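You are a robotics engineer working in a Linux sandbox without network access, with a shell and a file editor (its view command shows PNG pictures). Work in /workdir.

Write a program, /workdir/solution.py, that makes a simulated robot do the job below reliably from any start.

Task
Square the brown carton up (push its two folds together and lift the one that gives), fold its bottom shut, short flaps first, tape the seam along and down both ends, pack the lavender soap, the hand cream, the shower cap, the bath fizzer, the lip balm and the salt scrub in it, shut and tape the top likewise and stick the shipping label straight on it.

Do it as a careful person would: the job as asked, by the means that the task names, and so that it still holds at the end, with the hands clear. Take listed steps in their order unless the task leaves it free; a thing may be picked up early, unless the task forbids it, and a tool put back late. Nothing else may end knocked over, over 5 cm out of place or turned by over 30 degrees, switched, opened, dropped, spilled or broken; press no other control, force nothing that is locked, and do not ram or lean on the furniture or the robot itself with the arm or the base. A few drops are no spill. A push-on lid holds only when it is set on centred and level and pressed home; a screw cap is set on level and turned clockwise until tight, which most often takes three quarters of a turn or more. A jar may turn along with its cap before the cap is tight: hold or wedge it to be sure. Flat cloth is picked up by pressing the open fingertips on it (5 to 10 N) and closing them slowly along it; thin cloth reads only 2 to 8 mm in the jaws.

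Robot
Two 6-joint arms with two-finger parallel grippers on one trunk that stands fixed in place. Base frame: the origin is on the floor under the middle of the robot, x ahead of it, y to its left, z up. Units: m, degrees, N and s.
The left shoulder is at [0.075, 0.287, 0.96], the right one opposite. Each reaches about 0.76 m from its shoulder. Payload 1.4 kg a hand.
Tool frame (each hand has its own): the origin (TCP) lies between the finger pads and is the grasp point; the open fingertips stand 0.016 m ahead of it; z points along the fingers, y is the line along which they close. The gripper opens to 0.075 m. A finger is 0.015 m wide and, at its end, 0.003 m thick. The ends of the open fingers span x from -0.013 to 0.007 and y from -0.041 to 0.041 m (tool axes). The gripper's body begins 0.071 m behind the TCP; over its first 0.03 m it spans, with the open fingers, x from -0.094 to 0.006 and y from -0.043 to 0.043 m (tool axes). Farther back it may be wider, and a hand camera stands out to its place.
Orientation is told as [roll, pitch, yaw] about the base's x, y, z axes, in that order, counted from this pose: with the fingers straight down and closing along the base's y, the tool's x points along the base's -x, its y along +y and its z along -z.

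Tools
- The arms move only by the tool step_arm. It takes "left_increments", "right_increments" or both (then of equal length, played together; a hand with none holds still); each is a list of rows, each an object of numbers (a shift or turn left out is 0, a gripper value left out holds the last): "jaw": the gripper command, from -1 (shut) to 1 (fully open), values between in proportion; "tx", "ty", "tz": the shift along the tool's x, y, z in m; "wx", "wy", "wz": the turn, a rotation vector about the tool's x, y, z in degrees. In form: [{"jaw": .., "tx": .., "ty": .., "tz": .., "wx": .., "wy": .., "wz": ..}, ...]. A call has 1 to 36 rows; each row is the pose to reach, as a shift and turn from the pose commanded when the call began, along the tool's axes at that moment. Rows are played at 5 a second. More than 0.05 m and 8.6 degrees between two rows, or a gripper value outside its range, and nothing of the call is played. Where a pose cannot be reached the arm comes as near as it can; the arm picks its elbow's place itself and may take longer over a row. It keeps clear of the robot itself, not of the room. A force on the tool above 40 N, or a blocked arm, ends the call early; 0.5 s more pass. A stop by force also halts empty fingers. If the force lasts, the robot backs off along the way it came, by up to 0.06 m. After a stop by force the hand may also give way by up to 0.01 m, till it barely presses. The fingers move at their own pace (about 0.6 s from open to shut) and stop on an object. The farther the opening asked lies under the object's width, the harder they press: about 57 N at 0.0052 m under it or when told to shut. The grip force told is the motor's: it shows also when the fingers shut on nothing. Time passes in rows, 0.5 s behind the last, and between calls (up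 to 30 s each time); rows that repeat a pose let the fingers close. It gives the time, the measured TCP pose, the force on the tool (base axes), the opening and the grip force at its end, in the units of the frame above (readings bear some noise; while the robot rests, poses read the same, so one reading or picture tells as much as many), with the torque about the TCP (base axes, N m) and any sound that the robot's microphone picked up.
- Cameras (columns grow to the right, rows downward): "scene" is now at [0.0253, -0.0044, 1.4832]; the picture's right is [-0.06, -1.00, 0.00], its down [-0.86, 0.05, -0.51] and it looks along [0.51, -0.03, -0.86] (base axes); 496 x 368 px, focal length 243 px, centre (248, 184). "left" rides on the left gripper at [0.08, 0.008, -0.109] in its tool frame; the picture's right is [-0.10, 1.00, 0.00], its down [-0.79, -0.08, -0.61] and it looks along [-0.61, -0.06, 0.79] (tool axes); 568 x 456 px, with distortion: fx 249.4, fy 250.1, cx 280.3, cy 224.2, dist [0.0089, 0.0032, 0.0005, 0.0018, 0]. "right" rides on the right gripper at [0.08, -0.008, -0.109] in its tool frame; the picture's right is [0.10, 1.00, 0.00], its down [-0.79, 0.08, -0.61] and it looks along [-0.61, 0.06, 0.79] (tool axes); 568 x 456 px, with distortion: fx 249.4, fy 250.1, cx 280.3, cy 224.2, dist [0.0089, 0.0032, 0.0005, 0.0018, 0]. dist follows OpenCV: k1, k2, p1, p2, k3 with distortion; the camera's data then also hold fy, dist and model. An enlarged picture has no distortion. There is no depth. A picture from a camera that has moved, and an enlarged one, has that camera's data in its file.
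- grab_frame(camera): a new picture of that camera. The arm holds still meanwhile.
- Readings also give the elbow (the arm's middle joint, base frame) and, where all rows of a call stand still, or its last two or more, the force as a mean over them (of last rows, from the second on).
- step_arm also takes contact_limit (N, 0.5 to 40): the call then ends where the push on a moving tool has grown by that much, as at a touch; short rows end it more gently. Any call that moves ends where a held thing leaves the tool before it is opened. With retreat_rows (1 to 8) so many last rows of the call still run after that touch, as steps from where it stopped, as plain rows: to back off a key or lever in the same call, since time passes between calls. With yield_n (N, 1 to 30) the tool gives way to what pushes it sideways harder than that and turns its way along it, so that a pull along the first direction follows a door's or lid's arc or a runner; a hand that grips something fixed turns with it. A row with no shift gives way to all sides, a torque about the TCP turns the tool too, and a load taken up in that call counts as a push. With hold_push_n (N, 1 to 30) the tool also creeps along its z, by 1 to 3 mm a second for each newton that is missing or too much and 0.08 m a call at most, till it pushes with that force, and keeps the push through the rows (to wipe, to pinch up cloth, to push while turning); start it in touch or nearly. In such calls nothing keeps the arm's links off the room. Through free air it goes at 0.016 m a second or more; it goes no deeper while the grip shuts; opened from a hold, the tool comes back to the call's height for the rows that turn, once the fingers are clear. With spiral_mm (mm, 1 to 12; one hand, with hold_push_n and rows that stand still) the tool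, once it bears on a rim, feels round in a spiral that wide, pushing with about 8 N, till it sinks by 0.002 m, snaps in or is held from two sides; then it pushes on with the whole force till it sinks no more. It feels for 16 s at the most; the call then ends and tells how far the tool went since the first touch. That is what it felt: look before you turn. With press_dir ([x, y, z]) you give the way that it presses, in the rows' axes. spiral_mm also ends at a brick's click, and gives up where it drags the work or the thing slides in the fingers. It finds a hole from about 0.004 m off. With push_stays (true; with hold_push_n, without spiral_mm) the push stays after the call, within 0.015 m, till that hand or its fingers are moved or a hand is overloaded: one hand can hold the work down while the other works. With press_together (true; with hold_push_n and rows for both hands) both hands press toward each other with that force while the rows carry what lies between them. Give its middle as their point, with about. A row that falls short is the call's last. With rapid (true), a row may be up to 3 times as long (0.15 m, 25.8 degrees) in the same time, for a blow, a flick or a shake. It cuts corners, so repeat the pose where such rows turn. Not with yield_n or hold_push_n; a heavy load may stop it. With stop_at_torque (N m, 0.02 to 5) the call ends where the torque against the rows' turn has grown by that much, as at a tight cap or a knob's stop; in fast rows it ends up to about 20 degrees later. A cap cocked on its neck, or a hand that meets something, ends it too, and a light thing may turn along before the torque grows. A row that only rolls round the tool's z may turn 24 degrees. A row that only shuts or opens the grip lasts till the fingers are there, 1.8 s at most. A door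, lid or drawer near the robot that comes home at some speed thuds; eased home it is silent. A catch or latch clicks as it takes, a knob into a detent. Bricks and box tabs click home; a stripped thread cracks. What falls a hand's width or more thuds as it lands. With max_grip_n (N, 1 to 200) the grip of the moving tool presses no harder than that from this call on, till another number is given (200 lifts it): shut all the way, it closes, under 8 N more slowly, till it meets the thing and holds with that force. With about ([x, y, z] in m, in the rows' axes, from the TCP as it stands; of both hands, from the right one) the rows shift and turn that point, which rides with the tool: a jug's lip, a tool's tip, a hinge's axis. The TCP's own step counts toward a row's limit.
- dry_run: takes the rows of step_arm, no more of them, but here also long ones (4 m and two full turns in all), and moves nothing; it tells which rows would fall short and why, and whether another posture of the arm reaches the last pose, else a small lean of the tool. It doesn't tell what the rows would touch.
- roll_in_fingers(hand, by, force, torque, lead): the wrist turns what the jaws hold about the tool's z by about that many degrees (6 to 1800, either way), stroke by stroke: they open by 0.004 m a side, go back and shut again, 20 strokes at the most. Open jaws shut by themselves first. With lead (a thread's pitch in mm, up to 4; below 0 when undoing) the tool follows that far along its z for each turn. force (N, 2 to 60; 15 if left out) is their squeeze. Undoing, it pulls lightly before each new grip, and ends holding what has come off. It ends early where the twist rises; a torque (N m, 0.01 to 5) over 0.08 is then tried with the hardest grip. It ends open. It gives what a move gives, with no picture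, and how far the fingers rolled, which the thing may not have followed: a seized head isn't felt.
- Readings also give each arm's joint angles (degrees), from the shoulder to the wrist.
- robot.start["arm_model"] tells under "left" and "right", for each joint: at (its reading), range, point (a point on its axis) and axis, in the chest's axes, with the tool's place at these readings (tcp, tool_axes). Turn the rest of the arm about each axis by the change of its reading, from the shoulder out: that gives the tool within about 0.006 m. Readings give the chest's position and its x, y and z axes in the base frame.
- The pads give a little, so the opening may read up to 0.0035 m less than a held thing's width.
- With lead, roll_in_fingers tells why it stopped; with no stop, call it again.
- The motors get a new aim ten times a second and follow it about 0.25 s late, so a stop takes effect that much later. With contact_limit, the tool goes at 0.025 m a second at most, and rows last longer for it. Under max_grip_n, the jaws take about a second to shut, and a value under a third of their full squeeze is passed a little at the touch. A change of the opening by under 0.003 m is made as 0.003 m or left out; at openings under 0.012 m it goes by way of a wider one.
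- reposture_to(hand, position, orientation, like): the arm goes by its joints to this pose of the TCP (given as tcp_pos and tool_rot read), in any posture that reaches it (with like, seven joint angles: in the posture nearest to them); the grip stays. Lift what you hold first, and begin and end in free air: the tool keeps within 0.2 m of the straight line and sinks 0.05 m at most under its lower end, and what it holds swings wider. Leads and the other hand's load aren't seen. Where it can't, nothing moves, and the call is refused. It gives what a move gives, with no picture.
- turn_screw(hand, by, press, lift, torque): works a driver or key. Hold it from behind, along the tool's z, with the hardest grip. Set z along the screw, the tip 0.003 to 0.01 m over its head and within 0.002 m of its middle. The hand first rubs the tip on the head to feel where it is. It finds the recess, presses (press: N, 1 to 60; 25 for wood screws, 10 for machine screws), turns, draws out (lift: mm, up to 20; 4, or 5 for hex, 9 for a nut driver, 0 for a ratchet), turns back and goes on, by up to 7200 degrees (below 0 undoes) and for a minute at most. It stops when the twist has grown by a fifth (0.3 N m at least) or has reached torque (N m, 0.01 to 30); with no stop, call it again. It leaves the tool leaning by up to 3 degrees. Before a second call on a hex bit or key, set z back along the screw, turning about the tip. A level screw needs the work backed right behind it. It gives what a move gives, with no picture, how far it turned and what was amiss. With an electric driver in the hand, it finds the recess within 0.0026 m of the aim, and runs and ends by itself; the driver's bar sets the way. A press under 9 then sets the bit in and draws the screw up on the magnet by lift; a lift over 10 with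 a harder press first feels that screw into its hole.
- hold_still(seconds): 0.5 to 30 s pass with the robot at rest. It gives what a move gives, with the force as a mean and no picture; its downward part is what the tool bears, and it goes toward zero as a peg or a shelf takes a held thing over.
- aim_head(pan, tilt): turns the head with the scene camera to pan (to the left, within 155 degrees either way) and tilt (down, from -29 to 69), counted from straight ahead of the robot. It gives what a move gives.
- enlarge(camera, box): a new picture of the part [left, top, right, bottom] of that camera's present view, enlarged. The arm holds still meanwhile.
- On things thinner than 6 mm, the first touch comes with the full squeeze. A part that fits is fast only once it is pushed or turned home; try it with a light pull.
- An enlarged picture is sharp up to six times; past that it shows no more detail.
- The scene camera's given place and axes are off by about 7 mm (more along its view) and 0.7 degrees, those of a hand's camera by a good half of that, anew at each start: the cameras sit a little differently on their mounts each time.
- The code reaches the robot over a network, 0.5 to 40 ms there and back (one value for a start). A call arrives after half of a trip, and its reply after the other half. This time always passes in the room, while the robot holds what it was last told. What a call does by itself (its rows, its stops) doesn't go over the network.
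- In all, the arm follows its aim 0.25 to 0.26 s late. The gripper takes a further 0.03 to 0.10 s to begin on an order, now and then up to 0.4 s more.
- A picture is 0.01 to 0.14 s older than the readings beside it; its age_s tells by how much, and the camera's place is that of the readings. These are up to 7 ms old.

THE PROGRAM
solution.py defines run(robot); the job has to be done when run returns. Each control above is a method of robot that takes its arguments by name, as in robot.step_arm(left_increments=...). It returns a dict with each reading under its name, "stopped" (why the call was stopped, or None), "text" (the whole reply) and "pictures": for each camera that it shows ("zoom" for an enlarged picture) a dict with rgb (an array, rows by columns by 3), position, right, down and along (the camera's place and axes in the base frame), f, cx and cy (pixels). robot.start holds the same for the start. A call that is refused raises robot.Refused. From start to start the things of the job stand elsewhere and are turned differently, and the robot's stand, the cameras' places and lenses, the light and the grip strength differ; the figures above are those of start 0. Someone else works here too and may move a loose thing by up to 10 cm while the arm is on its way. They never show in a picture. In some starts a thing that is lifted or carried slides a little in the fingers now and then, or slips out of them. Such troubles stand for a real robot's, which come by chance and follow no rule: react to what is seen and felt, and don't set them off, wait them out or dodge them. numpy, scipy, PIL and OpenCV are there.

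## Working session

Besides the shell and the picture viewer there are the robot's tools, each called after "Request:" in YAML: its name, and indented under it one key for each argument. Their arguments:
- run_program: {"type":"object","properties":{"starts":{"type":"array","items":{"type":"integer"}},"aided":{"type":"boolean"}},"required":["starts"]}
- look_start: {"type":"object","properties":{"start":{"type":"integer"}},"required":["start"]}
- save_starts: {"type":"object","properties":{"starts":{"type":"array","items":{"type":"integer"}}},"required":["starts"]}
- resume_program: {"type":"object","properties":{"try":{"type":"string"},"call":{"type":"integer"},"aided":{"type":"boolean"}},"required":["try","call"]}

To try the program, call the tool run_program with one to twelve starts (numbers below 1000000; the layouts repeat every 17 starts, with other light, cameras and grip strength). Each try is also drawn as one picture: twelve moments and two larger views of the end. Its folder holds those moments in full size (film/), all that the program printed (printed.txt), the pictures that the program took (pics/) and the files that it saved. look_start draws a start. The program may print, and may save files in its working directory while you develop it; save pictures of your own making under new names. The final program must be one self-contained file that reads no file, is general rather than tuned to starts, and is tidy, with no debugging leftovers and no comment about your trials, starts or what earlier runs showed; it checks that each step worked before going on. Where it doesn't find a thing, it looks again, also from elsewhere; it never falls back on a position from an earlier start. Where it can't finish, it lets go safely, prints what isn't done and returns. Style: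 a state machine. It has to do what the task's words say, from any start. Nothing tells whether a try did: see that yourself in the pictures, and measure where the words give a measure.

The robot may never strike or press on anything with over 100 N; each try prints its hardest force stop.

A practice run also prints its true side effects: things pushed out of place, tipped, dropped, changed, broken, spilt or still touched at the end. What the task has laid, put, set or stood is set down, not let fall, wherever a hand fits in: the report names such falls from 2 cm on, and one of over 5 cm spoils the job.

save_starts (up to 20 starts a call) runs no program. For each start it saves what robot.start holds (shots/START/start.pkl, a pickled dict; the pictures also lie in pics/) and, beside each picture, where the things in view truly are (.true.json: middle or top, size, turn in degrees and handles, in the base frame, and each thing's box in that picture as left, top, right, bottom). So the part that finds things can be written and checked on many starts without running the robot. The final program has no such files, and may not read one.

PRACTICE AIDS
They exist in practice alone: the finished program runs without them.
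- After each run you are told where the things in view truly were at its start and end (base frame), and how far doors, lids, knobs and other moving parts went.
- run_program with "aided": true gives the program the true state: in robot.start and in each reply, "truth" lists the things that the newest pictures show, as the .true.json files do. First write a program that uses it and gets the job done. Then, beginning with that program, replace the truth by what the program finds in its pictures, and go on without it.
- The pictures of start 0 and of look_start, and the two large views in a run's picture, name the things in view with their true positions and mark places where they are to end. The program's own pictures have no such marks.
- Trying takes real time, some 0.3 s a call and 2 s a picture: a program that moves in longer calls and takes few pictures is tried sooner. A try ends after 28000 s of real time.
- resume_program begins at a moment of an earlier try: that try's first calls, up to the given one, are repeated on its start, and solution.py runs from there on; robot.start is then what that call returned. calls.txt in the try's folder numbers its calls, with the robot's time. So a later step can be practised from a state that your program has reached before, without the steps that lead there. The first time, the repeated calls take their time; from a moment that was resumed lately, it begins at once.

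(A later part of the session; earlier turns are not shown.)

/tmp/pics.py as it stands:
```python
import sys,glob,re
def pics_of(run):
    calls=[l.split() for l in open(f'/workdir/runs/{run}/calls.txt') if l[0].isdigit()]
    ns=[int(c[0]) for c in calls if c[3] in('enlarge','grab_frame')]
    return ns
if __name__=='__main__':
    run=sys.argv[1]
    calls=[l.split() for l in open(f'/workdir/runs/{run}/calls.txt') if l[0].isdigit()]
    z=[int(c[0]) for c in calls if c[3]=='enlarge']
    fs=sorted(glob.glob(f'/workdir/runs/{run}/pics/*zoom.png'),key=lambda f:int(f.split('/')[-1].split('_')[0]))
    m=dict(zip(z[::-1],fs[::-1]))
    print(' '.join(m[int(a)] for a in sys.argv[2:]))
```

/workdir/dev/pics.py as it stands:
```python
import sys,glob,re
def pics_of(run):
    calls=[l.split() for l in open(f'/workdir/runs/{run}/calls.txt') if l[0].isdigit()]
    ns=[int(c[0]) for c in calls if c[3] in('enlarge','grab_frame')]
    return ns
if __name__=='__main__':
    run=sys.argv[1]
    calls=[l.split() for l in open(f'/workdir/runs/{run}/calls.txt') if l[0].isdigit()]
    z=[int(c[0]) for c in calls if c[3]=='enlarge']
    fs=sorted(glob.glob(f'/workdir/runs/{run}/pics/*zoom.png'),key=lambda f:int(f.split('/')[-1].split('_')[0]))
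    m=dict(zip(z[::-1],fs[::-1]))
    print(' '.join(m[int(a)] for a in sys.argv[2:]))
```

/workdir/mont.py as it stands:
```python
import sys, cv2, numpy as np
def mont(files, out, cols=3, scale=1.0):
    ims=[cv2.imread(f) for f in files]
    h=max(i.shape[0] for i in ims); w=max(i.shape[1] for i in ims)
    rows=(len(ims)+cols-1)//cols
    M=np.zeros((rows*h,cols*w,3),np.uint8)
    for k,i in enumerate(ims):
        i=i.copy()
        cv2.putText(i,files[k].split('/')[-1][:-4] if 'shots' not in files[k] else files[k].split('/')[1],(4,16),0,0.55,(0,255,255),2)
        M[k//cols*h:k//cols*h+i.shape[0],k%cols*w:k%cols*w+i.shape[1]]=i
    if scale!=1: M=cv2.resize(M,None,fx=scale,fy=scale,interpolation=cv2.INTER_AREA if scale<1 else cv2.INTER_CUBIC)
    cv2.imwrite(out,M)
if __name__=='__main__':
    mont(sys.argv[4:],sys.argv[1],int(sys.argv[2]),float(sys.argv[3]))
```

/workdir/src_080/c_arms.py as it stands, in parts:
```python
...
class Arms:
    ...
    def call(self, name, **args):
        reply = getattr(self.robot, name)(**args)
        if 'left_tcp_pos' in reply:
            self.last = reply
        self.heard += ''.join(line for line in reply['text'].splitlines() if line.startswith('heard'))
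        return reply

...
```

```bash
cd /workdir; cat src/b_plan.py src/c_arms.py
```

```text
# ---------------------------------------------------------------- planning

FIXED = [block(pose(), (-0.08, -0.425, 0.85), (0.157, 0.425, 0.895)), block(pose(), (-0.075, -0.035, 0.89), (0, 0.035, 1.6)),
         block(pose(), (-0.08, -0.07, 1.4), (0.08, 0.07, 1.6)), block(pose(), (0.1, -1, 0.6), (1.2, 1, TABLE))]
POSTURES = np.array([turn(spin(2, way) @ X, lean) @ spin(2, roll) @ DOWN for lean in range(0, 71, 10)
                     for way in np.linspace(0, 360, max(1, int(36 * sin(lean))), endpoint=False) for roll in range(0, 360, 15)])


def hand_balls(width, skip=0):
    """Balls (x, y, z, radius in the tool frame) that stand for a gripper; of each finger so many rows are skipped, from its tip."""
    finger = ((0.0145, -0.008, 0.0015), (0.003, -0.014, 0.003), (-0.01, -0.022, 0.0045), (-0.03, -0.048, 0.0075),
              (-0.045, -0.074, 0.01), (-0.06, -0.1, 0.012))
    out = [(x, s * (width / 2 + r), z, r) for s in (-1, 1) for z, back, r in finger[skip:]
           for x in np.linspace(back + r, 0.006 - r, 2 + int(-back / 0.03))]
    out += [(x, y, -0.081, 0.011) for x in np.linspace(-0.084, -0.004, 4) for y in (-0.033, 0, 0.033)]
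    out += [(-0.044, 0, z, 0.036) for z in (-0.115, -0.14)]
    return np.array(out + [(0.088, 0, -0.12, 0.02)] + [(x, 0, -0.13, 0.01) for x in (0.005, 0.03, 0.055)])


def balls(h, Q, hand):
    """Centres (postures x balls x 3) and radii of the balls that stand for an arm."""
    (shoulder, elbow, wrist, flange), R = links(h, np.atleast_2d(Q))
    root = elbow + R[1] @ V(0.05, 0, 0.06)
    arm = [shoulder + (elbow - shoulder) * k for k in (0.5, 0.75, 1)] + [root + (wrist - root) * k for k in np.linspace(0, 1, 6)]
    arm += [flange + R[2] @ (Z * z) for z in (0, 0.04, 0.07)]
    tool = flange[:, None] + (hand[:, :3] + TOOL) @ R[3].transpose(0, 2, 1)
    return np.concatenate([np.stack(arm, 1), tool], 1), np.r_[0.05, 0.05, 0.06, [0.04] * 5, 0.047, [0.04] * 3, hand[:, 3]]


def swept(h, poses, hand):
    """The balls of an arm at all of the tool's poses."""
    P, r = balls(h, ik(h, np.array(poses))[0], hand)
    return np.concatenate(P), np.tile(r, len(P))


def clearance(P, r, blocks, other=None):
    """The least distance, up to 6 cm, of each posture's balls from the boxes and from the balls of the other arm."""
    best, lo, hi = np.full(len(P), 0.06), P.min(0), P.max(0)
    for Ti, half in blocks:
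        near = np.all(np.abs(at(Ti, (lo + hi) / 2)) - (hi - lo) / 2 @ np.abs(Ti[:3, :3]).T - half < r[:, None] + 0.06, 1)
        if near.any():
            x, y, z = np.moveaxis(np.abs(at(Ti, P[:, near])) - half, -1, 0)
            outside = np.sqrt(np.maximum(x, 0) ** 2 + np.maximum(y, 0) ** 2 + np.maximum(z, 0) ** 2)
            best = np.minimum(best, (outside + np.minimum(np.maximum(x, np.maximum(y, z)), 0) - r[near]).min(1))
    if other is not None:
        O, radius = other
        d = np.sqrt(np.maximum((P * P).sum(-1)[..., None] + (O * O).sum(-1) - 2 * P @ O.T, 0))
        best = np.minimum(best, (d - r[:, None] - radius).min((1, 2)))
    return best


def lack(value, wanted):
    return np.maximum(0, 1 - value / wanted) ** 2


def route(h, start, goal, hand, blocks, other, margin=0.025):
    """Postures from start to goal that keep the margin, or as much of it as the two ends allow."""
    scale, rng = V(1.5, 1.5, 1.2, 0.7, 0.6, 0.4), np.random.default_rng(0)
    least = min(5, ik(h, fk(h, np.array([start, goal])))[1].min() - 1)

    def free(Q):
        same, room = ik(h, fk(h, np.atleast_2d(Q)))
        return np.where((room > least) & (np.abs(same - Q).max(-1) < 1), clearance(*balls(h, Q, hand), blocks, other), -1)

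    def clear(a, b):
        Q = a + (b - a) * np.linspace(0, 1, 2 + int(np.abs((b - a) * scale).max() / 3))[:, None]
        near_ends = [c + 0.0005 * np.linalg.norm((Q - q) * scale, axis=1) for c, q in zip(ends, (start, goal))]
        return np.all(free(Q) >= np.minimum(margin, np.minimum(*near_ends)))

    def length(way):
        """How far the hand goes with its load, and how high."""
        Q = np.concatenate([np.linspace(a, b, 6) for a, b in zip(way, way[1:])])
        P = (fk(h, Q) @ np.r_[hand[-1, :3], 1])[:, :3]
        return np.linalg.norm(np.diff(P, axis=0), axis=1) @ (0.3 + P[1:, 2] - TABLE) + 0.001 * np.linalg.norm(np.diff(Q, axis=0) * scale, axis=1).sum()

    def tighten(way):
        for k in range(200 * (len(way) - 2)):
            i = 1 + k % (len(way) - 2)
            a, q, b = way[i - 1:i + 2]
            p = q + rng.random(6) * (rng.random(6) < 0.3) * ((a + b) / 2 - q) + rng.normal(size=6) * rng.uniform(0, 6) / scale
            if length([a, p, b]) < length([a, q, b]) - 0.002 and clear(a, p) and clear(p, b):
                way[i] = p
        return way

    ends = np.minimum(free([start, goal]) - 0.002, margin)
    if clear(start, goal):
        return [start, goal]
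    trees = [[start]], [[goal]]
    for k in range(2000):
        q = start + (goal - start) * rng.uniform(-0.1, 1.1) + rng.normal(size=6) * (6 + k * 0.04) / scale
        q = np.clip(q, LIMITS[:, 0] + 6, LIMITS[:, 1] - 6)
        if free(q)[0] < margin:
            continue
        near = [min(tree, key=lambda way: np.linalg.norm((way[-1] - q) * scale) + 10 * len(way)) for tree in trees]
        linked = [clear(way[-1], q) for way in near]
        if all(linked):
            way, out, i = near[0] + [q] + near[1][::-1], [start], 0
            while i < len(way) - 1:
                i = next(j for j in range(len(way) - 1, i, -1) if j == i + 1 or clear(way[i], way[j]))
                out.append(way[i])
            return tighten(out)
        for tree, way, ok in zip(trees, near, linked):
            if ok:
                tree.append(way + [q])
    raise Trouble(f'there is no free way for the {h} arm')


def trace(g, h, points, scenes, other=None, width=0.0, cost_of=None):
    """Tool poses that take the fingertips through the points with reach and clearance to spare, turning little on the way."""
    R, blocks, stages = POSTURES, FIXED + g.boxes(g.carton), []
    quat = Rotation.from_matrix(R).as_quat()
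    for k, p in enumerate(points):
        T, hand = pose(p - R @ TIP, R), hand_balls(np.broadcast_to(width, len(points))[k], skip=2)
        Q, room = ik(h, T)
        ok = np.flatnonzero(room > min(2, room.max() - 3))
        cost = 2 * lack(room[ok], 20) + (0 if cost_of is None else cost_of(k, R[ok]))
        clear = clearance(*balls(h, Q[ok], hand), blocks + scenes[k % len(scenes)])
        cost += 2 * lack(clear, 0.015)
        keep = np.argsort(cost)[:400]
        ok, cost, clear, back = ok[keep], cost[keep], clear[keep], None
        if other is not None:
            apart = clearance(*balls(h, Q[ok], hand), [], other)
            cost += 3 * lack(apart, 0.035)
            clear = np.minimum(clear, apart)  # dev
        if stages:
            move = np.degrees(2 * np.arccos(np.minimum(1, np.abs(quat[ok] @ quat[stages[-1][0]].T))))
            total = stages[-1][1] + move / 60 + 0.3 * (move / 20) ** 2
            back, cost = total.argmin(1), cost + total.min(1)
        stages.append((ok, cost, back, T[ok], room[ok], clear))
    i, out = stages[-1][1].argmin(), []
    notes = []  # dev
    for _, _, back, T, room, clear in stages[::-1]:
        out.append(T[i])
        notes.append(f'{room[i]:.0f}/{clear[i] * 1000:.0f}')  # dev
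        i = i if back is None else back[i]
    log('   trace', h, round(stages[-1][1].min(), 1), *notes[::-1])  # dev
    return out[::-1]


def merits(g, h, options, scenes=((),), width=0.0, other=None, cost=0.0, hand=None, but=None, most=400):
    """For paths (options x steps x poses): how much reach and clearance they have to spare, less their cost; from 1 on it is ample.

    The thing that is worked on, the carton unless it is given as but, counts only by the boxes in scenes, for each step."""
    Q, room = ik(h, np.asarray(options))
    room, hand = room.min(1), hand_balls(width, skip=2) if hand is None else hand
    ok = np.argsort(np.broadcast_to(cost, len(room)) - np.minimum(room, 20) / 15)[:most]
    clear, apart, blocks = np.full(len(room), -1.0), np.full(len(room), 0.06), FIXED + g.boxes(but or g.carton)
    steps = [balls(h, Q[ok, k], hand) for k in range(Q.shape[1])]
    clear[ok] = np.min([clearance(*b, blocks + list(scenes[k % len(scenes)])) for k, b in enumerate(steps)], 0)
    apart[ok] = np.min([clearance(*b, [], other) for b in steps], 0)
    spare = np.array([room / 15, clear / 0.01, apart / 0.03])
    g.spared = room, clear, apart  # dev
    return np.minimum(spare.min(0), 1) + 0.1 * np.minimum(spare, 2).sum(0) - 0.3 - cost


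def choose(g, h, options, *args, **more):
    i = int(merits(g, h, options, *args, **more).argmax())
    log('   choose', sys._getframe(1).f_code.co_name, h, i, 'room %.0f clear %.0f apart %.0f' % tuple(v[i] * k for v, k in zip(g.spared, (1, 1000, 1000))))  # dev
    return i


def crowding(g, thing, F, body, tools, margin=0.03, overhang=0):
    """For level frames F of a thing: how much its body's points lack clearance and table, and its tool poses reach and clearance.

    Each of the tools is a hand, the poses of which it needs any one, and the hand's balls."""
    blocks, P = g.boxes(thing), body @ F[:, :3, :3].transpose(0, 2, 1) + F[:, None, :3, 3]
    cost = 3 * lack(clearance(P, np.zeros(len(body)), blocks), margin) + 3 * lack(g.inside_table(P).min(1) + overhang, 0.02)
    for h, options, hand in tools:
        Q, room = ik(h, (F[:, None] @ np.array(options)).reshape(-1, 4, 4))
        cost += (lack(room, 20) + lack(clearance(*balls(h, Q, hand), FIXED[:3] + blocks), 0.02)).reshape(len(F), -1).min(1)
    return cost


def cheapest(cost, near, spread):
    """The row of numbers with the least cost, and that cost; rows are drawn ever closer round the best so far."""
    rng, best = np.random.default_rng(0), V(*near)
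    for share in (1, 0.6, 0.35, 0.2, 0.1):
        rows = np.r_[[best], best + share * V(*spread) * rng.normal(size=(100, len(best)))]
        costs = cost(rows)
        best = rows[costs.argmin()]
    return best, costs.min()


# -------------------------------------------------------------------- arms

class Load:
    """What a hand holds, in its tool frame: balls that stand for it, its mass and middle, and the point that does the work."""

    def __init__(self, balls=np.zeros((0, 4)), mass=0.0, middle=TIP, point=TIP):
        self.balls, self.mass, self.middle, self.point = balls, mass, middle, point
        self.thing, self.width, self.home = None, 0.0, None     # the thing, the jaws' opening on it, the tool's pose to set it down


EMPTY = Load()


class Arms:
    """The two arms, addressed by where the tools truly are.

    The joints are soft, so each command is the aim plus a bias that is learnt from the readings
    as the arm goes, plus the lead that it takes to push with a wanted force."""

    def __init__(self, robot):
        self.robot, self.last, self.heard = robot, robot.start, ''
        self.bias = {h: np.zeros(6) for h in HANDS}
        self.push = {h: np.zeros(3) for h in HANDS}
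        self.drag = {h: np.zeros(3) for h in HANDS}
        self.load = dict.fromkeys(HANDS, EMPTY)
        self.sent, self.adrift = {h: self.read(h) for h in HANDS}, set()
        self.aim = {h: self.tcp(h) for h in HANDS}

    def boxes(self, *but):
        """What there is to keep clear of."""
        return []

    def lose(self, h):
        """Notes that what a hand held has slipped from it."""
        self.load[h] = EMPTY

    def correct(self, h, shift, zero):
        self.sent[h] = shifted(self.sent[h], shift)
        SHIFT[h] += shift
        ZERO[h] += zero
        self.relax(h)

    def call(self, name, **args):
        reply = getattr(self.robot, name)(**args)
        if 'left_tcp_pos' in reply:
            self.last = reply
        self.heard += ''.join(line for line in reply['text'].splitlines() if line.startswith('heard'))
        return reply

    def read(self, h):
        return pose(self.last[h + '_tcp_pos'] + SHIFT[h], rpy(self.last[h + '_tool_rot']))

    def width(self, h):
        return self.last[h + '_width']

    def strain(self, h):
        """The torques with which the motors press toward their command."""
        return SERVO * (ik(h, self.sent[h])[0] - ik(h, self.read(h))[0])

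    def joints(self, h):
        q = ik(h, self.read(h))[0]
        return q + ZERO[h] + FLEX * (weight(h, q) - self.strain(h))

    def tcp(self, h):
        return fk(h, self.joints(h))

    def force(self, h):
        """The force with which the tool pushes on its work."""
        return -np.array(self.last[h + '_force']) - 9.81 * self.load[h].mass * Z

    def body(self, h, loaded=True):
        P, r = balls(h, self.joints(h), np.r_[hand_balls(self.width(h)), (self.load[h] if loaded else EMPTY).balls])
        return P[0], r

    def command(self, h, T):
        q, load = ik(h, T)[0], self.load[h]
        torque = jacobian(h, q, at(T, load.point))[:3].T @ (self.push[h] + self.drag[h]) + 9.81 * load.mass * jacobian(h, q, at(T, load.middle))[2]
        lead = torque * (1 / SERVO + FLEX)
        return fk(h, q - ZERO[h] - FLEX * weight(h, q) + self.bias[h] + lead)

    def move(self, paths, v=0.2, w=40, rest=0, width=None, **options):
        """Takes each hand through its list of poses, together."""
        paths = {h: P if isinstance(P, list) else [P] for h, P in paths.items()}
        rows = {h: [(self.sent[h], self.aim[h])] for h in paths}
        for k in range(max(map(len, paths.values()))):
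            goal = {h: P[min(k, len(P) - 1)] for h, P in paths.items()}
            ends = {h: (rows[h][-1], (self.command(h, T), T)) for h, T in goal.items()}
            n = max(1, int(np.ceil(max(max(gap(a[0], b[0]) * 5 / (v, w)) for a, b in ends.values()) - 0.01)))
            for h, (a, b) in ends.items():
                rows[h] += [(blend(a[0], b[0], i / n), blend(a[1], b[1], i / n)) for i in range(1, n + 1)]
        rows = {h: R[1:] + R[-1:] * rest for h, R in rows.items()}
        for k in range(0, max(map(len, rows.values())), 36):
            self.send({h: R[k:k + 36] for h, R in rows.items()}, width or {}, options)

    def send(self, rows, width, options):
        args = {}
        for h, R in rows.items():
            steps = [inv(self.sent[h]) @ T for T, _ in R]
            values = [map(float, (*D[:3, 3], *np.degrees(rotvec(D[:3, :3])))) for D in steps]
            jaw = {'jaw': float(np.clip(width[h] / 0.0375 - 1, -1, 1))} if h in width else {}
            args[h + '_increments'] = [dict(zip(('tx', 'ty', 'tz', 'wx', 'wy', 'wz'), row), **jaw) for row in values]
        reply = self.call('step_arm', **args, **options)
        for h, R in rows.items():
            self.sent[h], self.aim[h] = R[-1]
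            short = h + ' hand out of reach' in reply['text']
            if reply['stopped'] or short:
                self.adrift.add(h)
            if reply['stopped'] or (short and any(gap(self.sent[h], self.read(h)) > (0.005, 2))):
                self.sent[h] = self.read(h)
                self.relax(h)
        for h, load in self.load.items():
            if self.width(h) < load.width - 0.008 or load is not EMPTY and f'({h} hand): the held thing left' in reply['text']:
                self.lose(h)
                raise Trouble(f'something has slipped from the {h} hand')
        if reply['stopped']:
            raise Trouble(reply['stopped'])
        if 'would meet' in reply['text']:
            raise Trouble('an arm is in the way of the other')

    def anchor(self, h):
        """After a move that fell short the robot's command is known only roughly; in free air it can be set outright."""
        angles = Rotation.from_matrix(self.sent[h][:3, :3] @ DOWN.T).as_euler('xyz', degrees=True)
        with suppress(self.robot.Refused):
            self.call('reposture_to', hand=h, position=(self.sent[h][:3, 3] - SHIFT[h]).tolist(), orientation=angles.tolist(),
                      like=list(self.last[h + '_joint angles']))
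            self.adrift.remove(h)

    def error(self, h):
        return at(self.aim[h], self.load[h].point) - at(self.tcp(h), self.load[h].point)

    def learn(self, h, most, gain=0.7):
        """Adds to the bias what the tool is off its aim, or off its force along a wanted push; most (N) bounds it."""
        T, wanted = self.tcp(h), np.linalg.norm(self.push[h])
        J = jacobian(h, self.joints(h), at(T, self.load[h].point))
        error = np.r_[self.error(h), rotvec(self.aim[h][:3, :3] @ T[:3, :3].T)]
        n = self.push[h] / max(wanted, 1e-9)
        error[:3] -= n * (n @ error[:3])
        step = np.degrees(np.linalg.lstsq(J, error, rcond=0.01)[0]) + J[:3].T @ n * (wanted - n @ self.force(h)) / SERVO
        bound = (V(2, 2, 2, 0.3, 0.3, 0.2) + most * V(0.45, 0.45, 0.4, 0.24, 0.17, 0.08)) / SERVO + (wanted > 0) * V(2, 2, 2, 0, 0, 0)
        self.bias[h] = np.clip(self.bias[h] + gain * step, -bound, bound)

    def follow(self, paths, hold=(), most=12, v=0.08, w=30, **options):
        """Like move, but pose by pose, learning the bias on the way; the hands in hold keep their place."""
        paths = {h: P if isinstance(P, list) else [P] for h, P in paths.items()}
        for k in range(max(map(len, paths.values()))):
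            goal = {h: self.aim[h] for h in hold} | {h: P[min(k, len(P) - 1)] for h, P in paths.items()}
            self.move(goal, v, w, **options)
            for h in goal:
                self.learn(h, most)

    def settle(self, *hands, near=0.0012, most=6):
        for _ in range(4):
            if all(np.linalg.norm(self.error(h)) < near for h in hands):
                return
            for h in hands:
                self.learn(h, most)
            self.move({h: self.aim[h] for h in hands})

    def forget(self, h):
        self.bias[h], self.push[h], self.drag[h] = np.zeros(6), np.zeros(3), np.zeros(3)

    def relax(self, *hands):
        """Stops pushing: the tools are to stay where they are."""
        for h in hands:
            self.aim[h] = self.tcp(h)
            self.forget(h)

    def grip(self, h, width, rows=4, force=200):
        self.move({h: self.aim[h]}, rest=rows - 1, width={h: width}, max_grip_n=force)

    def touch(self, h, way, force, step=0.004):
        """Goes along a way step by step, till the tool meets something; tells whether it has."""
        start, before, n = self.aim[h], self.force(h), int(np.ceil(np.linalg.norm(way) / step))
        for k in range(1, n + 1):
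            self.move({h: shifted(start, way * k / n)}, v=0.04)
            if unit(way) @ (self.force(h) - before) > force:
                return True
        return False

    def travel(self, h, goal, blocks=(), width=None):
        """Takes a hand through free air to a pose, round the boxes and the other arm."""
        q, room = ik(h, goal)
        if room < 0:
            raise Trouble(f'a pose is out of reach of the {h} arm')
        hand = np.r_[hand_balls(max(self.width(h), width or 0)), self.load[h].balls]
        P, r = self.body(OTHER[h])
        way = route(h, ik(h, self.aim[h])[0], q, hand, FIXED + self.boxes() + list(blocks), (P, r + 0.015))
        self.swing({h: way}, width=None if width is None else {h: width})
        if h in self.adrift:
            self.anchor(h)

    def swing(self, ways, **options):
        """Takes arms by their joints through lists of postures, together."""
        paths, shares = {h: [] for h in ways}, np.linspace(0, 1, 11)
        for k in range(1, min(map(len, ways.values()))):
            fine = [[fk(h, Q[k - 1] + (Q[k] - Q[k - 1]) * s) for s in shares] for h, Q in ways.items()]
            n = max(1, int(np.ceil(10 * max(max(gap(A, B) * 5 / (0.21, 38)) for F in fine for A, B in zip(F, F[1:])))))
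            for h, Q in ways.items():
                paths[h] += [fk(h, Q[k - 1] + (Q[k] - Q[k - 1]) * i / n) for i in range(1, n + 1)]
        for h in ways:
            self.forget(h)
        self.move(paths, v=0.245, w=42.5, **options)


PARK = {h: pose([0.1, 0.62 * s, 1.0], rpy([0, 0, 60 * s])) for h, s in SIDE.items()}
ASIDE = {h: pose([0.3, 0.33 * s, 1.0], DOWN) for h, s in SIDE.items()}
```

View /workdir/runs/081_start31/film.png

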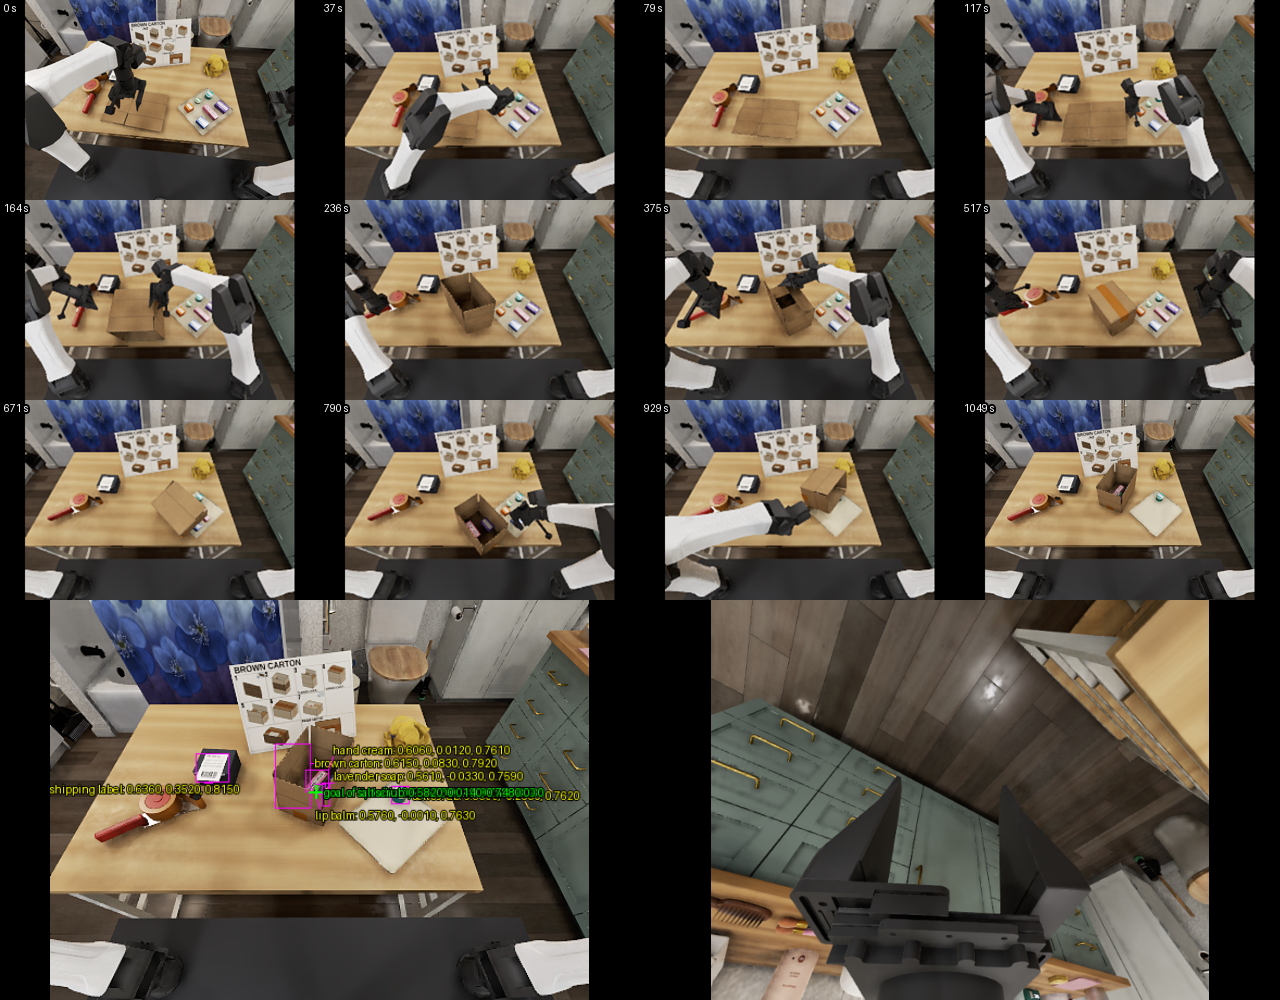

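```bash
cd /workdir; python3 dev/pics.py 081_start31 468 484 489 497 647 652 653 657; ls runs/081_start31/pics | wc -l; python3 - <<'E'
import subprocess
f=subprocess.check_output('python3 dev/pics.py 081_start31 468 484 489 497 629 647 652 653 657',shell=True,text=True).split()
print(f)
subprocess.call(['python3','mont.py','pics/m.png','3','0.8']+f)
E
```

```text
448Traceback (most recent call last):
  File "/workdir/dev/pics.py", line 12, in <module>
    print(' '.join(m[int(a)] for a in sys.argv[2:]))
          ~~~~~~~~^^^^^^^^^^^^^^^^^^^^^^^^^^^^^^^^^
  File "/workdir/dev/pics.py", line 12, in <genexpr>
    print(' '.join(m[int(a)] for a in sys.argv[2:]))
                   ~^^^^^^^^
KeyError: 489
Traceback (most recent call last):
  File "/workdir/dev/pics.py", line 12, in <module>
    print(' '.join(m[int(a)] for a in sys.argv[2:]))
          ~~~~~~~~^^^^^^^^^^^^^^^^^^^^^^^^^^^^^^^^^
  File "/workdir/dev/pics.py", line 12, in <genexpr>
    print(' '.join(m[int(a)] for a in sys.argv[2:]))
                   ~^^^^^^^^
KeyError: 489
Traceback (most recent call last):
  File "<stdin>", line 2, in <module>
subprocess.CalledProcessError: Command 'python3 dev/pics.py 081_start31 468 484 489 497 629 647 652 653 657' returned non-zero exit status 1.
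```

```bash
cd /workdir; python3 - <<'E'
import subprocess
f=subprocess.check_output('python3 dev/pics.py 081_start31 468 484 497 629 647 657',shell=True,text=True).split()
print(f)
subprocess.call(['python3','mont.py','pics/m.png','3','0.8']+f)
E
ls runs/081_start31/pics | grep -v json | sed -n 100,135p | tr '\n' ' '; cat runs/081_start31/printed.txt | tail -5 | cut -c1-600; cat src/dev_rig.py
```

```text
['/workdir/runs/081_start31/pics/515_zoom.png', '/workdir/runs/081_start31/pics/531_zoom.png', '/workdir/runs/081_start31/pics/544_zoom.png', '/workdir/runs/081_start31/pics/682_zoom.png', '/workdir/runs/081_start31/pics/700_zoom.png', '/workdir/runs/081_start31/pics/710_zoom.png']
322_zoom.png 326_zoom.png 330_zoom.png 332_zoom.png 343_zoom.png 347_zoom.png 351_zoom.png 354_zoom.png 359_zoom.png 365_zoom.png 371_left.png 375_left.png 380_left.png 387_zoom.png 397_zoom.png 422_zoom.png 441_zoom.png 442_zoom.png 444_left.png 447_zoom.png 453_zoom.png 459_zoom.png 460_zoom.png 463_zoom.png 464_zoom.png 470_zoom.png 476_zoom.png 485_zoom.png 487_zoom.png 494_zoom.png 500_zoom.png 505_zoom.png 507_right.png 512_zoom.png 515_zoom.png 531_zoom.png Trouble with packing: the salt scrub is not seen where it should be
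Trouble while starting afresh: the carton is not to be found
Trouble with packing: a pose is out of reach of the right arm
Trouble with packing: a pose is out of reach of the right arm
Not done: packing, and all that comes after it.
import pickle, os, time, sys, glob
np.set_printoptions(precision=4, suppress=True, linewidth=170)
def log(*a):
    with open('log.txt', 'a') as f: print(*a, file=f)
def each(run, name):
    with open(f'/workdir/runs/{run}/{name}.pkl', 'rb') as f:
        while True:
            try: yield pickle.load(f)
            except EOFError: return
def cam_pose(pic): return pose(pic['position'], np.column_stack([pic['right'], pic['down'], pic['along']]))
def mm(p): return (np.asarray(p) * 1000).round().astype(int)
def true_carton(T, way):
    T = {t['name'][13:]: t for t in T if t['name'].startswith('brown carton')}
    def now(n, d=0): return T[n]['now'] if n in T else d
    th = now('left wall', now('right wall', 180 - now('back wall', 90))); c = T.get('')
    if way == SIDEWAYS: return None
    order = {STANDING: 'left front right back', UPRIGHT: 'right front left back', LYING: 'left back right front'}[way].split()
    ends = ('top', 'bottom') if way == UPRIGHT else ('bottom', 'top')
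    fl = [now(f'{n} {e} flap', np.nan) for e in ends for n in order]
    if way == LYING: return V(*c['centre'][:2], c['yaw'] + 90, th, *fl) if c else None
    if way == UPRIGHT and 'inside' in T: return V(*T['inside']['top'][:2], wrap(T['inside']['yaw'] - 30, 180) + 30, 90, *fl)
    if not c: return None
    R = turn(Z, c['yaw'] + 180 * (way == STANDING)); return V(*(V(*c['centre'][:2]) + (R @ V(-0.075 * cos(th), -0.075 * sin(th) - 0.00175, 0))[:2]), wrap(c['yaw'] + 180 * (way == STANDING)), th, *fl)
def truths(T):
    out = {}
    if 'red tape gun' in T: t = T['red tape gun']; out['tape gun'] = spot_of(flat(*t['centre'][:2], t['yaw']) @ pose(V(0.1393, -0.05, 0) + ROLL))
    if 'shipping label' in T: t = T['shipping label']; out['label feeder'] = V(*t['centre'][:2], t['yaw'] + 90)
    if 'gift tray' in T: t = T['gift tray']; out['tray'] = V(*t['centre'][:2], t['yaw'])
    if 'carton leaflet' in T: t = T['carton leaflet']; out['leaflet'] = spot_of(flat(*t['centre'][:2], t['yaw'] + 90) @ pose([-.0965, 0, 0]))
    for good in GOODS:
        if good[0] in T: t = T[good[0]]; out[good[0]] = V(*t['centre'][:2], t['yaw'])
    return out
def brief(x): return ' '.join(f'{v:.0f}' for v in (*x[:2] * 1000, *x[2:8]))
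class Dev(Bench):
    strict, snaps, stop_at = True, True, ()
    def __init__(self, robot):
        self.n = 0; self.fresh = []; super().__init__(robot)
    def call(self, name, **kw):
        r = super().call(name, **kw); self.n += 1
        if 'truth' in r and r['pictures']: self.fresh = r['truth']
        if name == 'step_arm':
            extra = [l for l in r['text'].split('\n') if not l.startswith(('t:', 'stops so far', 'left_', 'right_', 'chest', 'head', 'left joints', 'right joints'))]
            if extra: log('   call', self.n, '|', ' / '.join(extra).replace("the force on the tool changed by as much as was asked; the commanded pose now lies on the row's line, as far along as the tool got", 'CONTACT')[:300])
        return r
    def everything(self): return [self.carton, self.gun, self.feeder, self.tray, self.leaflet]
    def enter(self, job, state):
        log(f'== {state} call {self.n} t {self.last.get("t", 0):.0f} cpu {time.process_time():.0f}')
        d = {k: getattr(self, k) for k in ('bias', 'push', 'drag', 'sent', 'aim', 'n', 'edge', 'heap')}
        d.update(stamp=stamp(self.last), state=state, SHIFT=SHIFT, ZERO=ZERO, mount=self.eyes.mount, whole={k: v for k, v in self.eyes.whole.__dict__.items() if k not in ('nearest', 'tints')}, way=self.carton.way, taped=self.carton.taped,
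                 x={t.name: t.x for t in self.everything() + self.goods}, things=[t.name for t in self.things], lie={t.name: (t.shapes + [t.shape]).index(t.shape) for t in self.everything() + self.goods}, job={k: v for k, v in job.__dict__.items() if k != 'g'})
        with open('states.pkl', 'ab') as f: pickle.dump(d, f)
        if state in self.stop_at: raise SystemExit
    def restore(self, job, d):
        self.__dict__.update({k: d[k] for k in ('bias', 'push', 'drag', 'sent', 'aim', 'n', 'edge')}); SHIFT.update(d['SHIFT']); ZERO.update(d['ZERO'])
        self.eyes.mount = d['mount']; self.eyes.whole = View.__new__(View); self.eyes.whole.__dict__.update(d['whole']); self.carton.shape = CARTON[d['way']]; self.carton.taped = d.get('taped', set())
        self.goods = [t for t in self.goods if t.name in d['x']]
        for t in self.everything() + self.goods:
            t.x = np.r_[d['x'][t.name], np.zeros(len(t.x))][:len(t.x)]; t.lost = t.name not in d['things']
            if 'lie' in d: t.shape = (t.shapes + [BARE_FEEDER])[d['lie'][t.name]]
        self.things = [t for t in self.everything() + self.goods if t.name in d['things']]; job.__dict__.update(d['job']); job.failures = Counter(job.failures); self.heap = d.get('heap', .036)
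        if 'lie' not in d:
            self.edge = np.r_[self.edge, -.4]
            self.gun.x = spot_of(flat(*self.gun.x) @ pose(ROLL)); job.failures = dict.fromkeys(job.STEPS, 0)
            job.gun_spot = self.gun.x if job.gun_home is not None else None
            job.gun_home = self.gun.x if job.gun_home is None else spot_of(job.gun_home @ pose(ROLL))
    def report(self, thing, fits, views):
        ev, mean, count, shape, x = max(fits, key=lambda f: f[0])
        true = true_carton(self.fresh, CARTON.index(shape)) if thing is self.carton else truths({t['name']: t for t in self.fresh}).get(thing.name)
        log(f'      [{self.n}] see {thing.name}: {brief(x)} r{mean:.2f} n{count}', *[f'({f[0]:.0f})' for f in fits if len(fits) > 1], '' if true is None else '| true ' + brief(true))
        with open('fits.pkl', 'ab') as f: pickle.dump((self.n, thing.name, CARTON.index(shape) if thing is self.carton else None, thing.x, x, true, [(v.T, v.f, v.c, v.arms, cv2.imencode('.png', v.rgb)[1]) for v in views]), f)
    def show(self, tag='', hands=HANDS, F=None):
        out = []
        for h in hands:
            T = self.tcp(h); R = np.eye(3) if F is None else F[:3, :3].T; p = at(T, self.load[h].point); p = p if F is None else at(inv(F), p)
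            out.append(f"{h[0]} {mm(p)} e{mm(-R @ self.error(h))} {gap(T, self.aim[h])[1]:.0f}d F{(R @ self.force(h)).round().astype(int)} w{self.width(h) * 1000:.0f}")
        log(f'[{self.n}] {tag}', ' | '.join(out))
    def snap(self, p, times=2.5):
        if not self.snaps: return
        u, v = self.eyes.whole.pixel(p); H, W = self.eyes.whole.rgb.shape[:2]; a, b = W / times / 2, H / times / 2
        u = np.clip(u, a, W - a); v = np.clip(v, b, H - b)
        self.call('enlarge', camera='scene', box=[int(u - a), int(v - b), int(u + a), int(v + b)])
        true = true_carton(self.fresh, self.carton.way); log(f'      [{self.n}] snap', '' if true is None else brief(true))
def check(h, Ts, blocks=(), width=0.0, other=None, tag=''):
    Q, room = ik(h, np.array(Ts))
    log('   check', tag, h, 'room', room.round(), 'apart', mm(clearance(*balls(h, Q, hand_balls(width)), [], other)) if other is not None else '')
def resumed(robot):
    """The saved state that fits robot.start, if this is a resumed try."""
    if robot.start['t'] < 1: return None
    for f in sorted(glob.glob('/workdir/runs/*/states.pkl'))[::-1]:
        for d in each(f.split('/')[-2], 'states'):
            if 'stamp' in d and np.allclose(d['stamp'], stamp(robot.start), atol=2e-4): return d
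    raise RuntimeError('no state')
def stamp(r): return np.r_[r['left_tcp_pos'], r['right_tcp_pos']]
def run(robot):
    d = resumed(robot)
    if d: Eyes.__init__ = lambda self, g: setattr(self, 'g', g)
    g = Dev(robot); job = Job(g)
    if d: g.restore(job, d)
    try: trial(g, job)
    except SystemExit: pass
```

View /workdir/pics/m.png

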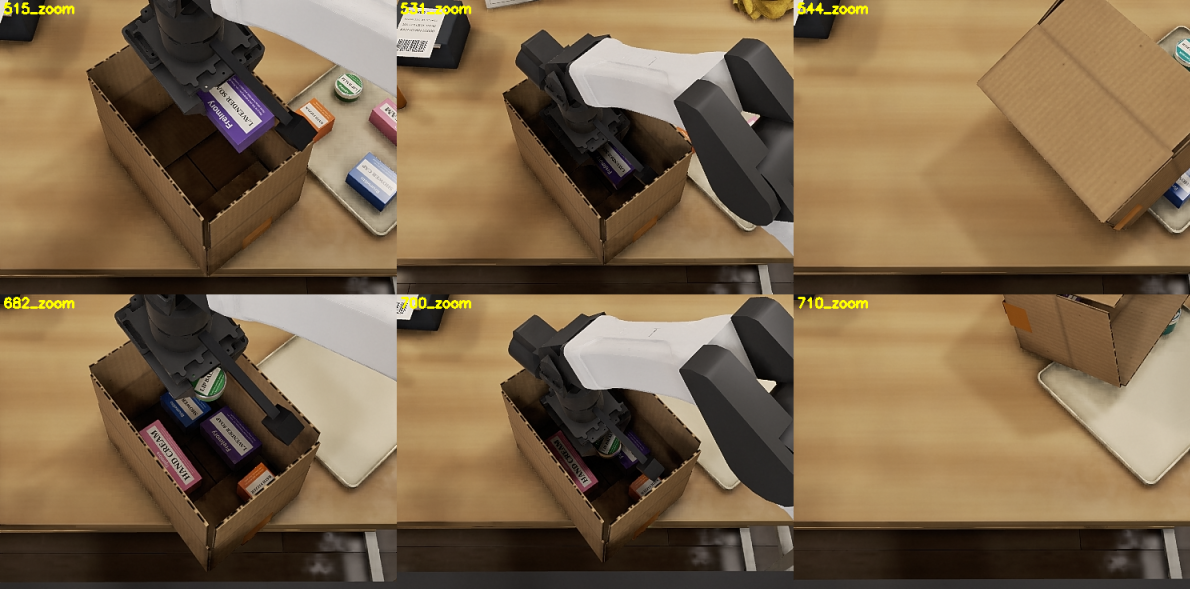

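```bash
cd /workdir; cat src/d_carton.py src/f_fit.py src/g_shapes.py; grep -n "ON_TABLE" src/*.py | head -3
```

```text
# ------------------------------------------------------- the carton's shape

HALF = V(0.11, 0.075)      # half the inner length and width
FLAP, CARD = 0.075, 0.0035
WALL = 0.101               # height of the long walls; the short ones end CREASE lower at the shut end
CREASE = 0.005
FLOOR, RIM = 0.0075, 0.1028     # inside the upright carton; its long creases
FAR, LEFT, NEAR, RIGHT = range(4)


def flap_frame(S, rim, which, deg):
    """A flap of the standing carton S: origin in the middle of its crease, z up the flap, x out of its outer face."""
    return S @ flat(0, 0, 90 * which, 0) @ pose([HALF[which % 2], 0, rim - CREASE * (1 - which % 2)], spin(1, -deg))


def carton_blocks(S, rim, angles, solid=False):
    out = [block(S, (-0.115, -0.08, 0), (0.115, 0.08, rim))] if solid else []
    for k, deg in enumerate(angles):
        w = HALF[1 - k % 2]
        if deg is not None:
            out.append(block(flap_frame(S, rim, k, deg), (0, -w, 0), (0.004, w, FLAP)))
        if not solid:
            out.append(block(flap_frame(S, rim, k, 0), (0, -w, -rim), (0.004, w, 0)))
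    return out


class Solid:
    """A box or an upright cylinder between two corners: points on its edges, the edges' directions, and its faces."""

    def __init__(self, lo, hi, round=False, step=0.009, frame=np.eye(4)):
        middle, half, self.box = (V(*lo) + V(*hi)) / 2, (V(*hi) - V(*lo)) / 2, (frame, lo, hi)
        if round:
            a = np.linspace(0, 360, int(6.3 * half[0] / step) + 6, endpoint=False)
            out = np.c_[cos(a), sin(a), 0 * a]
            P, D = np.r_[out + Z, out - Z], np.tile(np.cross(Z, out), (2, 1))
            N = np.r_[out, [Z, -Z]]
        else:
            counts = np.rint(2 * half / step).astype(int)
            rows = [(np.roll([(2 * i + 1) / n - 1, a, b], k), np.eye(3)[k]) for k, n in enumerate(counts) for i in range(n) for a in (-1, 1) for b in (-1, 1)]
            (P, D), N = np.array(rows).transpose(1, 0, 2), np.r_[np.eye(3), -np.eye(3)]
        self.points, self.along, self.normals = at(frame, middle + P * half), D @ frame[:3, :3].T, N @ frame[:3, :3].T
        self.offsets = self.normals @ at(frame, middle) + np.linalg.norm(N * half, axis=1) - 0.0006

    def above(self, z):
        """Leaves out the edges up to a height."""
        self.points, self.along = (a[self.points[:, 2] > z] for a in (self.points, self.along))
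        return self

    def hides(self, eye, P):
        """Which points lie in or behind it."""
        gap_to_face, rate = self.offsets - self.normals @ eye, (P - eye) @ self.normals.T + 1e-12
        enter = np.where(rate < 0, gap_to_face / rate, 0).max(1)
        return enter < np.minimum(np.where(rate > 0, gap_to_face / rate, 1).min(1), 1)


class Plate(Solid):
    """A level sheet with a convex outline, given anticlockwise."""

    def __init__(self, outline, low, high):
        A = np.c_[outline, np.full(len(outline), low)]
        B = np.roll(A, -1, 0)
        runs = [np.linspace(a, b, 2 + int(np.linalg.norm(b - a) / 0.005))[1:-1] for a, b in zip(A, B)]
        along, self.box = np.array([unit(d) for d in B - A]), (np.eye(4), A.min(0), (*A.max(0)[:2], high))
        self.points, self.along = np.concatenate(runs), np.repeat(along, [len(run) for run in runs], 0)
        self.normals = np.r_[np.cross(along, Z), [Z, -Z]]
        self.offsets = np.r_[(self.normals[:-2] * A).sum(1), high, -low] - 0.0006


SHELF = Solid((-0.08, -0.425, 0.85), (0.157, 0.425, 0.895))     # the plate that the arms stand on


class Shape:
    """A thing made of solids. Its measures begin with x, y and heading; frames(x) places the solids for rows x of them,
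    unless they stand together in the frame that lies at base from there.

    Its size is about its radius; the paint, if it has a telling one, is a hue and the least saturation."""

    def __init__(self, solids, size, paint=None, frames=None, base=np.eye(4)):
        self.solids, self.size, self.paint = solids, size, paint
        self.frames = frames or (lambda x: np.repeat((flat(*x.T[:3], TABLE + x[:, 3:].sum(1)) @ base)[:, None], len(solids), 1))
        self.count = sum(len(s.points) for s in solids)

    def points(self, x, keep=None):
        parts = np.split(np.ones(self.count, bool) if keep is None else keep, np.cumsum([len(s.points) for s in self.solids])[:-1])
        frames = self.frames(x).transpose(1, 0, 3, 2)
        return (np.concatenate([s.points[k] @ F[:, :3, :3] + F[:, 3:, :3] for s, k, F in zip(self.solids, parts, frames)], 1),
                np.concatenate([s.along[k] @ F[:, :3, :3] for s, k, F in zip(self.solids, parts, frames)], 1))

    def middle(self, x):
        return self.points(x[None])[0][0].mean(0)

    def blocks(self, x):
        return [block(F @ s.box[0], *s.box[1:]) for s, F in zip(self.solids, self.frames(x[None])[0])]

    def hides(self, x, eye, P):
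        return np.any([s.hides(at(inv(F), eye), at(inv(F), P)) for s, F in zip(self.solids, self.frames(x[None])[0])], 0)

    def visible(self, view, x, others=()):
        """The points that show past the arms and the other things; with None for these, all that face the camera."""
        P = self.points(x[None])[0][0]
        keep = ~np.any([shape.hides(y, view.eye, P) for shape, y in [(self, x), *(others or ())]], 0)
        if others is not None:
            keep[keep] = view.shows(P[keep]) & ~SHELF.hides(view.eye, P[keep])
        return keep

    def agreement(self, view, rows, keep, blur):
        P, along = self.points(rows, keep)
        edges = view.match(P, along, blur).mean(1)
        if self.paint is None:
            return edges
        return 0.75 * edges + 0.5 * np.minimum(view.tinted(P + 0.15 * (P.mean(1, keepdims=True) - P), self.paint, blur).mean(1), 0.5)

    def scores(self, views, rows, x, blur, others=(), most=400):
        """For rows of measures near x: the sum of the agreement of the points that show; and how many these are."""
        total, count = np.zeros(len(rows)), 0
        for view in views:
            keep = self.visible(view, x, others)
            shown = keep.sum()
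            if shown:
                keep[np.random.default_rng(0).permutation(np.flatnonzero(keep))[most:]] = False
                total += shown * np.concatenate([self.agreement(view, rows[k:k + 500], keep, blur) for k in range(0, len(rows), 500)])
            count += shown
        return total, count

    def rate(self, views, x, others=()):
        """How much speaks for the measures x, their mean agreement with the pictures, and the number of points that show."""
        total, count = self.scores(views, x[None], x, 0.0012, others, self.count)
        return total[0] - 0.15 * count, total[0] / max(count, 1), count

    def refine(self, views, x, spread, others=(), blur=0.006):
        """Draws measures round x again and again, each time closer about the best ones."""
        rng, centre, width = np.random.default_rng(0), x, spread
        for blur in np.geomspace(blur, 0.001, 9):
            rows = x + width * rng.normal(size=(60 + 25 * np.count_nonzero(spread), len(x)))
            total, count = self.scores(views, rows, x, blur, others, 300)
            total -= 0.15 * (((rows - centre) / (spread + 1e-9)) ** 2).sum(1)
            best = rows[np.argsort(-total)[:len(rows) // 12]]
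            x, width = best.mean(0), 0.7 * best.std(0) + 0.35 * width
        return x

    def search(self, views, x, reach, spread=(), others=(), tries=4):
        """The best fit within the reach (x, y, heading) of x; the spread is that of its further measures."""
        step = 0.012 * min(1, self.size / 0.06) * V(1, 1, 70 / self.size)
        xs, ys, turns = (np.arange(-int(r / s), int(r / s) + 1) * s for r, s in zip(reach, step))
        moves, middle = np.stack(np.meshgrid(xs, ys, 0), -1).reshape(-1, 3), self.middle(x)
        if self.paint and len(moves) > 200:
            moves = moves[np.argsort(-sum(view.tinted(middle + moves, self.paint, self.size / 2) for view in views))[:200]]
        groups, wide = [], max(reach[:2]) > 0.05
        for group in np.array_split(turns, 1 + int(reach[2] / 15)):
            rows = x + np.pad((moves[:, None] + group[:, None] * Z).reshape(-1, 3), ((0, 0), (0, len(x) - 3)))
            total, count = self.scores(views, rows, np.r_[x[:2], x[2] + group.mean(), x[3:]], step[0] / 2, None if wide else others, 130)
            groups.append((rows, total / max(count, 1)))
        (rows, total), found = map(np.concatenate, zip(*groups)), []
        for _ in range(min(tries, len(rows))):
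            best = rows[total.argmax()]
            total[np.all(np.abs(rows - best)[:, :3] < 1.6 * step, 1)] = -np.inf
            found.append(self.refine(views, best, np.r_[0.6 * step * (V(*reach) > 0), spread, np.zeros(len(x))][:len(x)], others, step[0] / 2))
        return max(found, key=lambda y: self.rate(views, y, others)[0])


LYING, STANDING, SIDEWAYS, UPRIGHT = range(4)


def carton_frames(way, x):
    """Frames of the walls and flaps. The measures: x, y, heading, the angle between the walls, the four flaps at the upper
    (or near) end, and the four at the other. A lying carton's frame is in the middle of its lowest wall."""
    angle, zero = x[:, 3], np.zeros(len(x))
    side = HALF[1] * cos(angle), HALF[1] * sin(angle)
    if way == LYING:
        B = flat(zero, -side[0], 0, CARD + side[1]) @ pose(R=np.column_stack([Y, -Z, -X]))
    else:
        B = {STANDING: pose(Z * (WALL / 2 + FLAP)), SIDEWAYS: pose(Z * (HALF[0] + CARD), spin(1, 90)), UPRIGHT: pose(Z * (RIM - WALL / 2))}[way]
    walls = [flat(HALF[0], 0, angle - 90, 0), flat(*side, 90, 0), flat(-HALF[0], 0, angle + 90, 0), flat(-side[0], -side[1], 270, 0)]
    walls = (flat(*x.T[:3]) @ B)[:, None] @ np.stack(walls, 1)
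    hinges = np.tile(np.eye(4), (len(x), 8, 1, 1))
    hinges[:, :, :3, :3] = np.repeat([np.eye(3), spin(0, 180)], 4, 0) @ spin(1, -x[:, 4:])
    hinges[:, :, 0, 3], hinges[:, :, 2, 3] = CARD / 2, np.outer([1, -1], [SHORT_WALL / 2, WALL / 2] * 2).ravel()
    return np.concatenate([walls, np.tile(walls, (1, 2, 1, 1)) @ hinges], 1)


SHORT_WALL = 0.094
SHUT_BELOW = V(90, 0, 0, 0, 0, 90, 90, 90, 90)
PANELS = [Solid((0, -w, -h / 2), (CARD, w, h / 2), step=0.011) for w, h in [(HALF[1], SHORT_WALL), (HALF[0], WALL)] * 2]
PANELS += [Solid((-CARD / 2, -w, 0), (CARD / 2, w, FLAP), step=0.011).above(0.001) for w in [HALF[1] - 0.004, HALF[0] - 0.0005] * 4]
CARTON = [Shape(PANELS, 0.22 if way == LYING else 0.15, frames=lambda x, way=way: carton_frames(way, x)) for way in range(4)]

# The gun's frame lies in the middle of its roller, with x from the handle to the nose and y toward the roll; its measures
# tell where the roll is. It is kept on its side plate, and may come to lie with that up.
ROLLER, ROLL, GUN_HALF = 0.012, V(-0.1035, 0.0595, 0), 0.029
HANDLE = Solid((-0.292, 0.0225, -0.014), (-0.163, 0.0415, 0.015), step=0.005)
GUN_PARTS = [Solid((-0.157, 0.006, -0.024), (-0.05, 0.113, 0.0245), True, 0.006), Solid((-0.1415, 0.0215, -0.026), (-0.0655, 0.0975, 0.026), True, 0.006),
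             HANDLE, Solid((-0.0115, -0.0115, -0.025), (0.0115, 0.0115, 0.025), True, 0.006)]
SIDE_PLATE = Plate([(0.002, 0.005), (-0.075, 0.074), (-0.178, 0.072), (-0.178, 0.017), (-0.003, -0.002)], -GUN_HALF, -0.026)
GUN = Shape(GUN_PARTS, 0.2, (355, 0.28), base=pose(GUN_HALF * Z - ROLL))
TAPE_ROLL = Shape(GUN_PARTS[:2], 0.06, (355, 0.28), base=pose(GUN_HALF * Z - ROLL))
GUN_OVER = Shape(GUN_PARTS + [SIDE_PLATE], 0.2, base=pose(GUN_HALF * Z, spin(0, 180)) @ pose(-ROLL))
FEEDER = Shape([Solid((-0.023, -0.059, 0), (0.082, 0.059, 0.074)), Solid((-0.0575, -0.0385, 0.075), (0.057, 0.0385, 0.0765), step=0.006)], 0.08)
BARE_FEEDER = Shape(FEEDER.solids[:1], 0.08)
TRAY = Shape([Solid((-0.11, -0.135, 0), (0.11, 0.135, 0.01))], 0.15)
TRAY_FLOOR = 0.004
LEAFLET = Shape([Solid((0, -0.21, 0), (0.002, 0.21, 0.297), step=0.012, frame=pose(R=spin(1, 30)))], 0.2)




def propped(height, x):
    """Frames of a solid with its middle at a height. The measures: x, y, heading, how much higher it lies, and its two tilts."""
    return (flat(*x.T[:3], TABLE + height + np.maximum(x[:, 3], -TRAY_FLOOR)) @ pose(np.zeros((len(x), 3)), spin(0, x[:, 4]) @ spin(1, x[:, 5])))[:, None]


src/e_eyes.py:175:ON_TABLE = [block(pose(), (0.1, -1, 0.6), (1.2, 1, 0.83)), block(pose(), (0.64, -1, 0.6), (1.2, 1, 1.05))]
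src/e_eyes.py:207:            g.travel(h, PARK[h], ON_TABLE)
src/h_bench.py:227:                self.travel(h, PARK[h], ON_TABLE)
```

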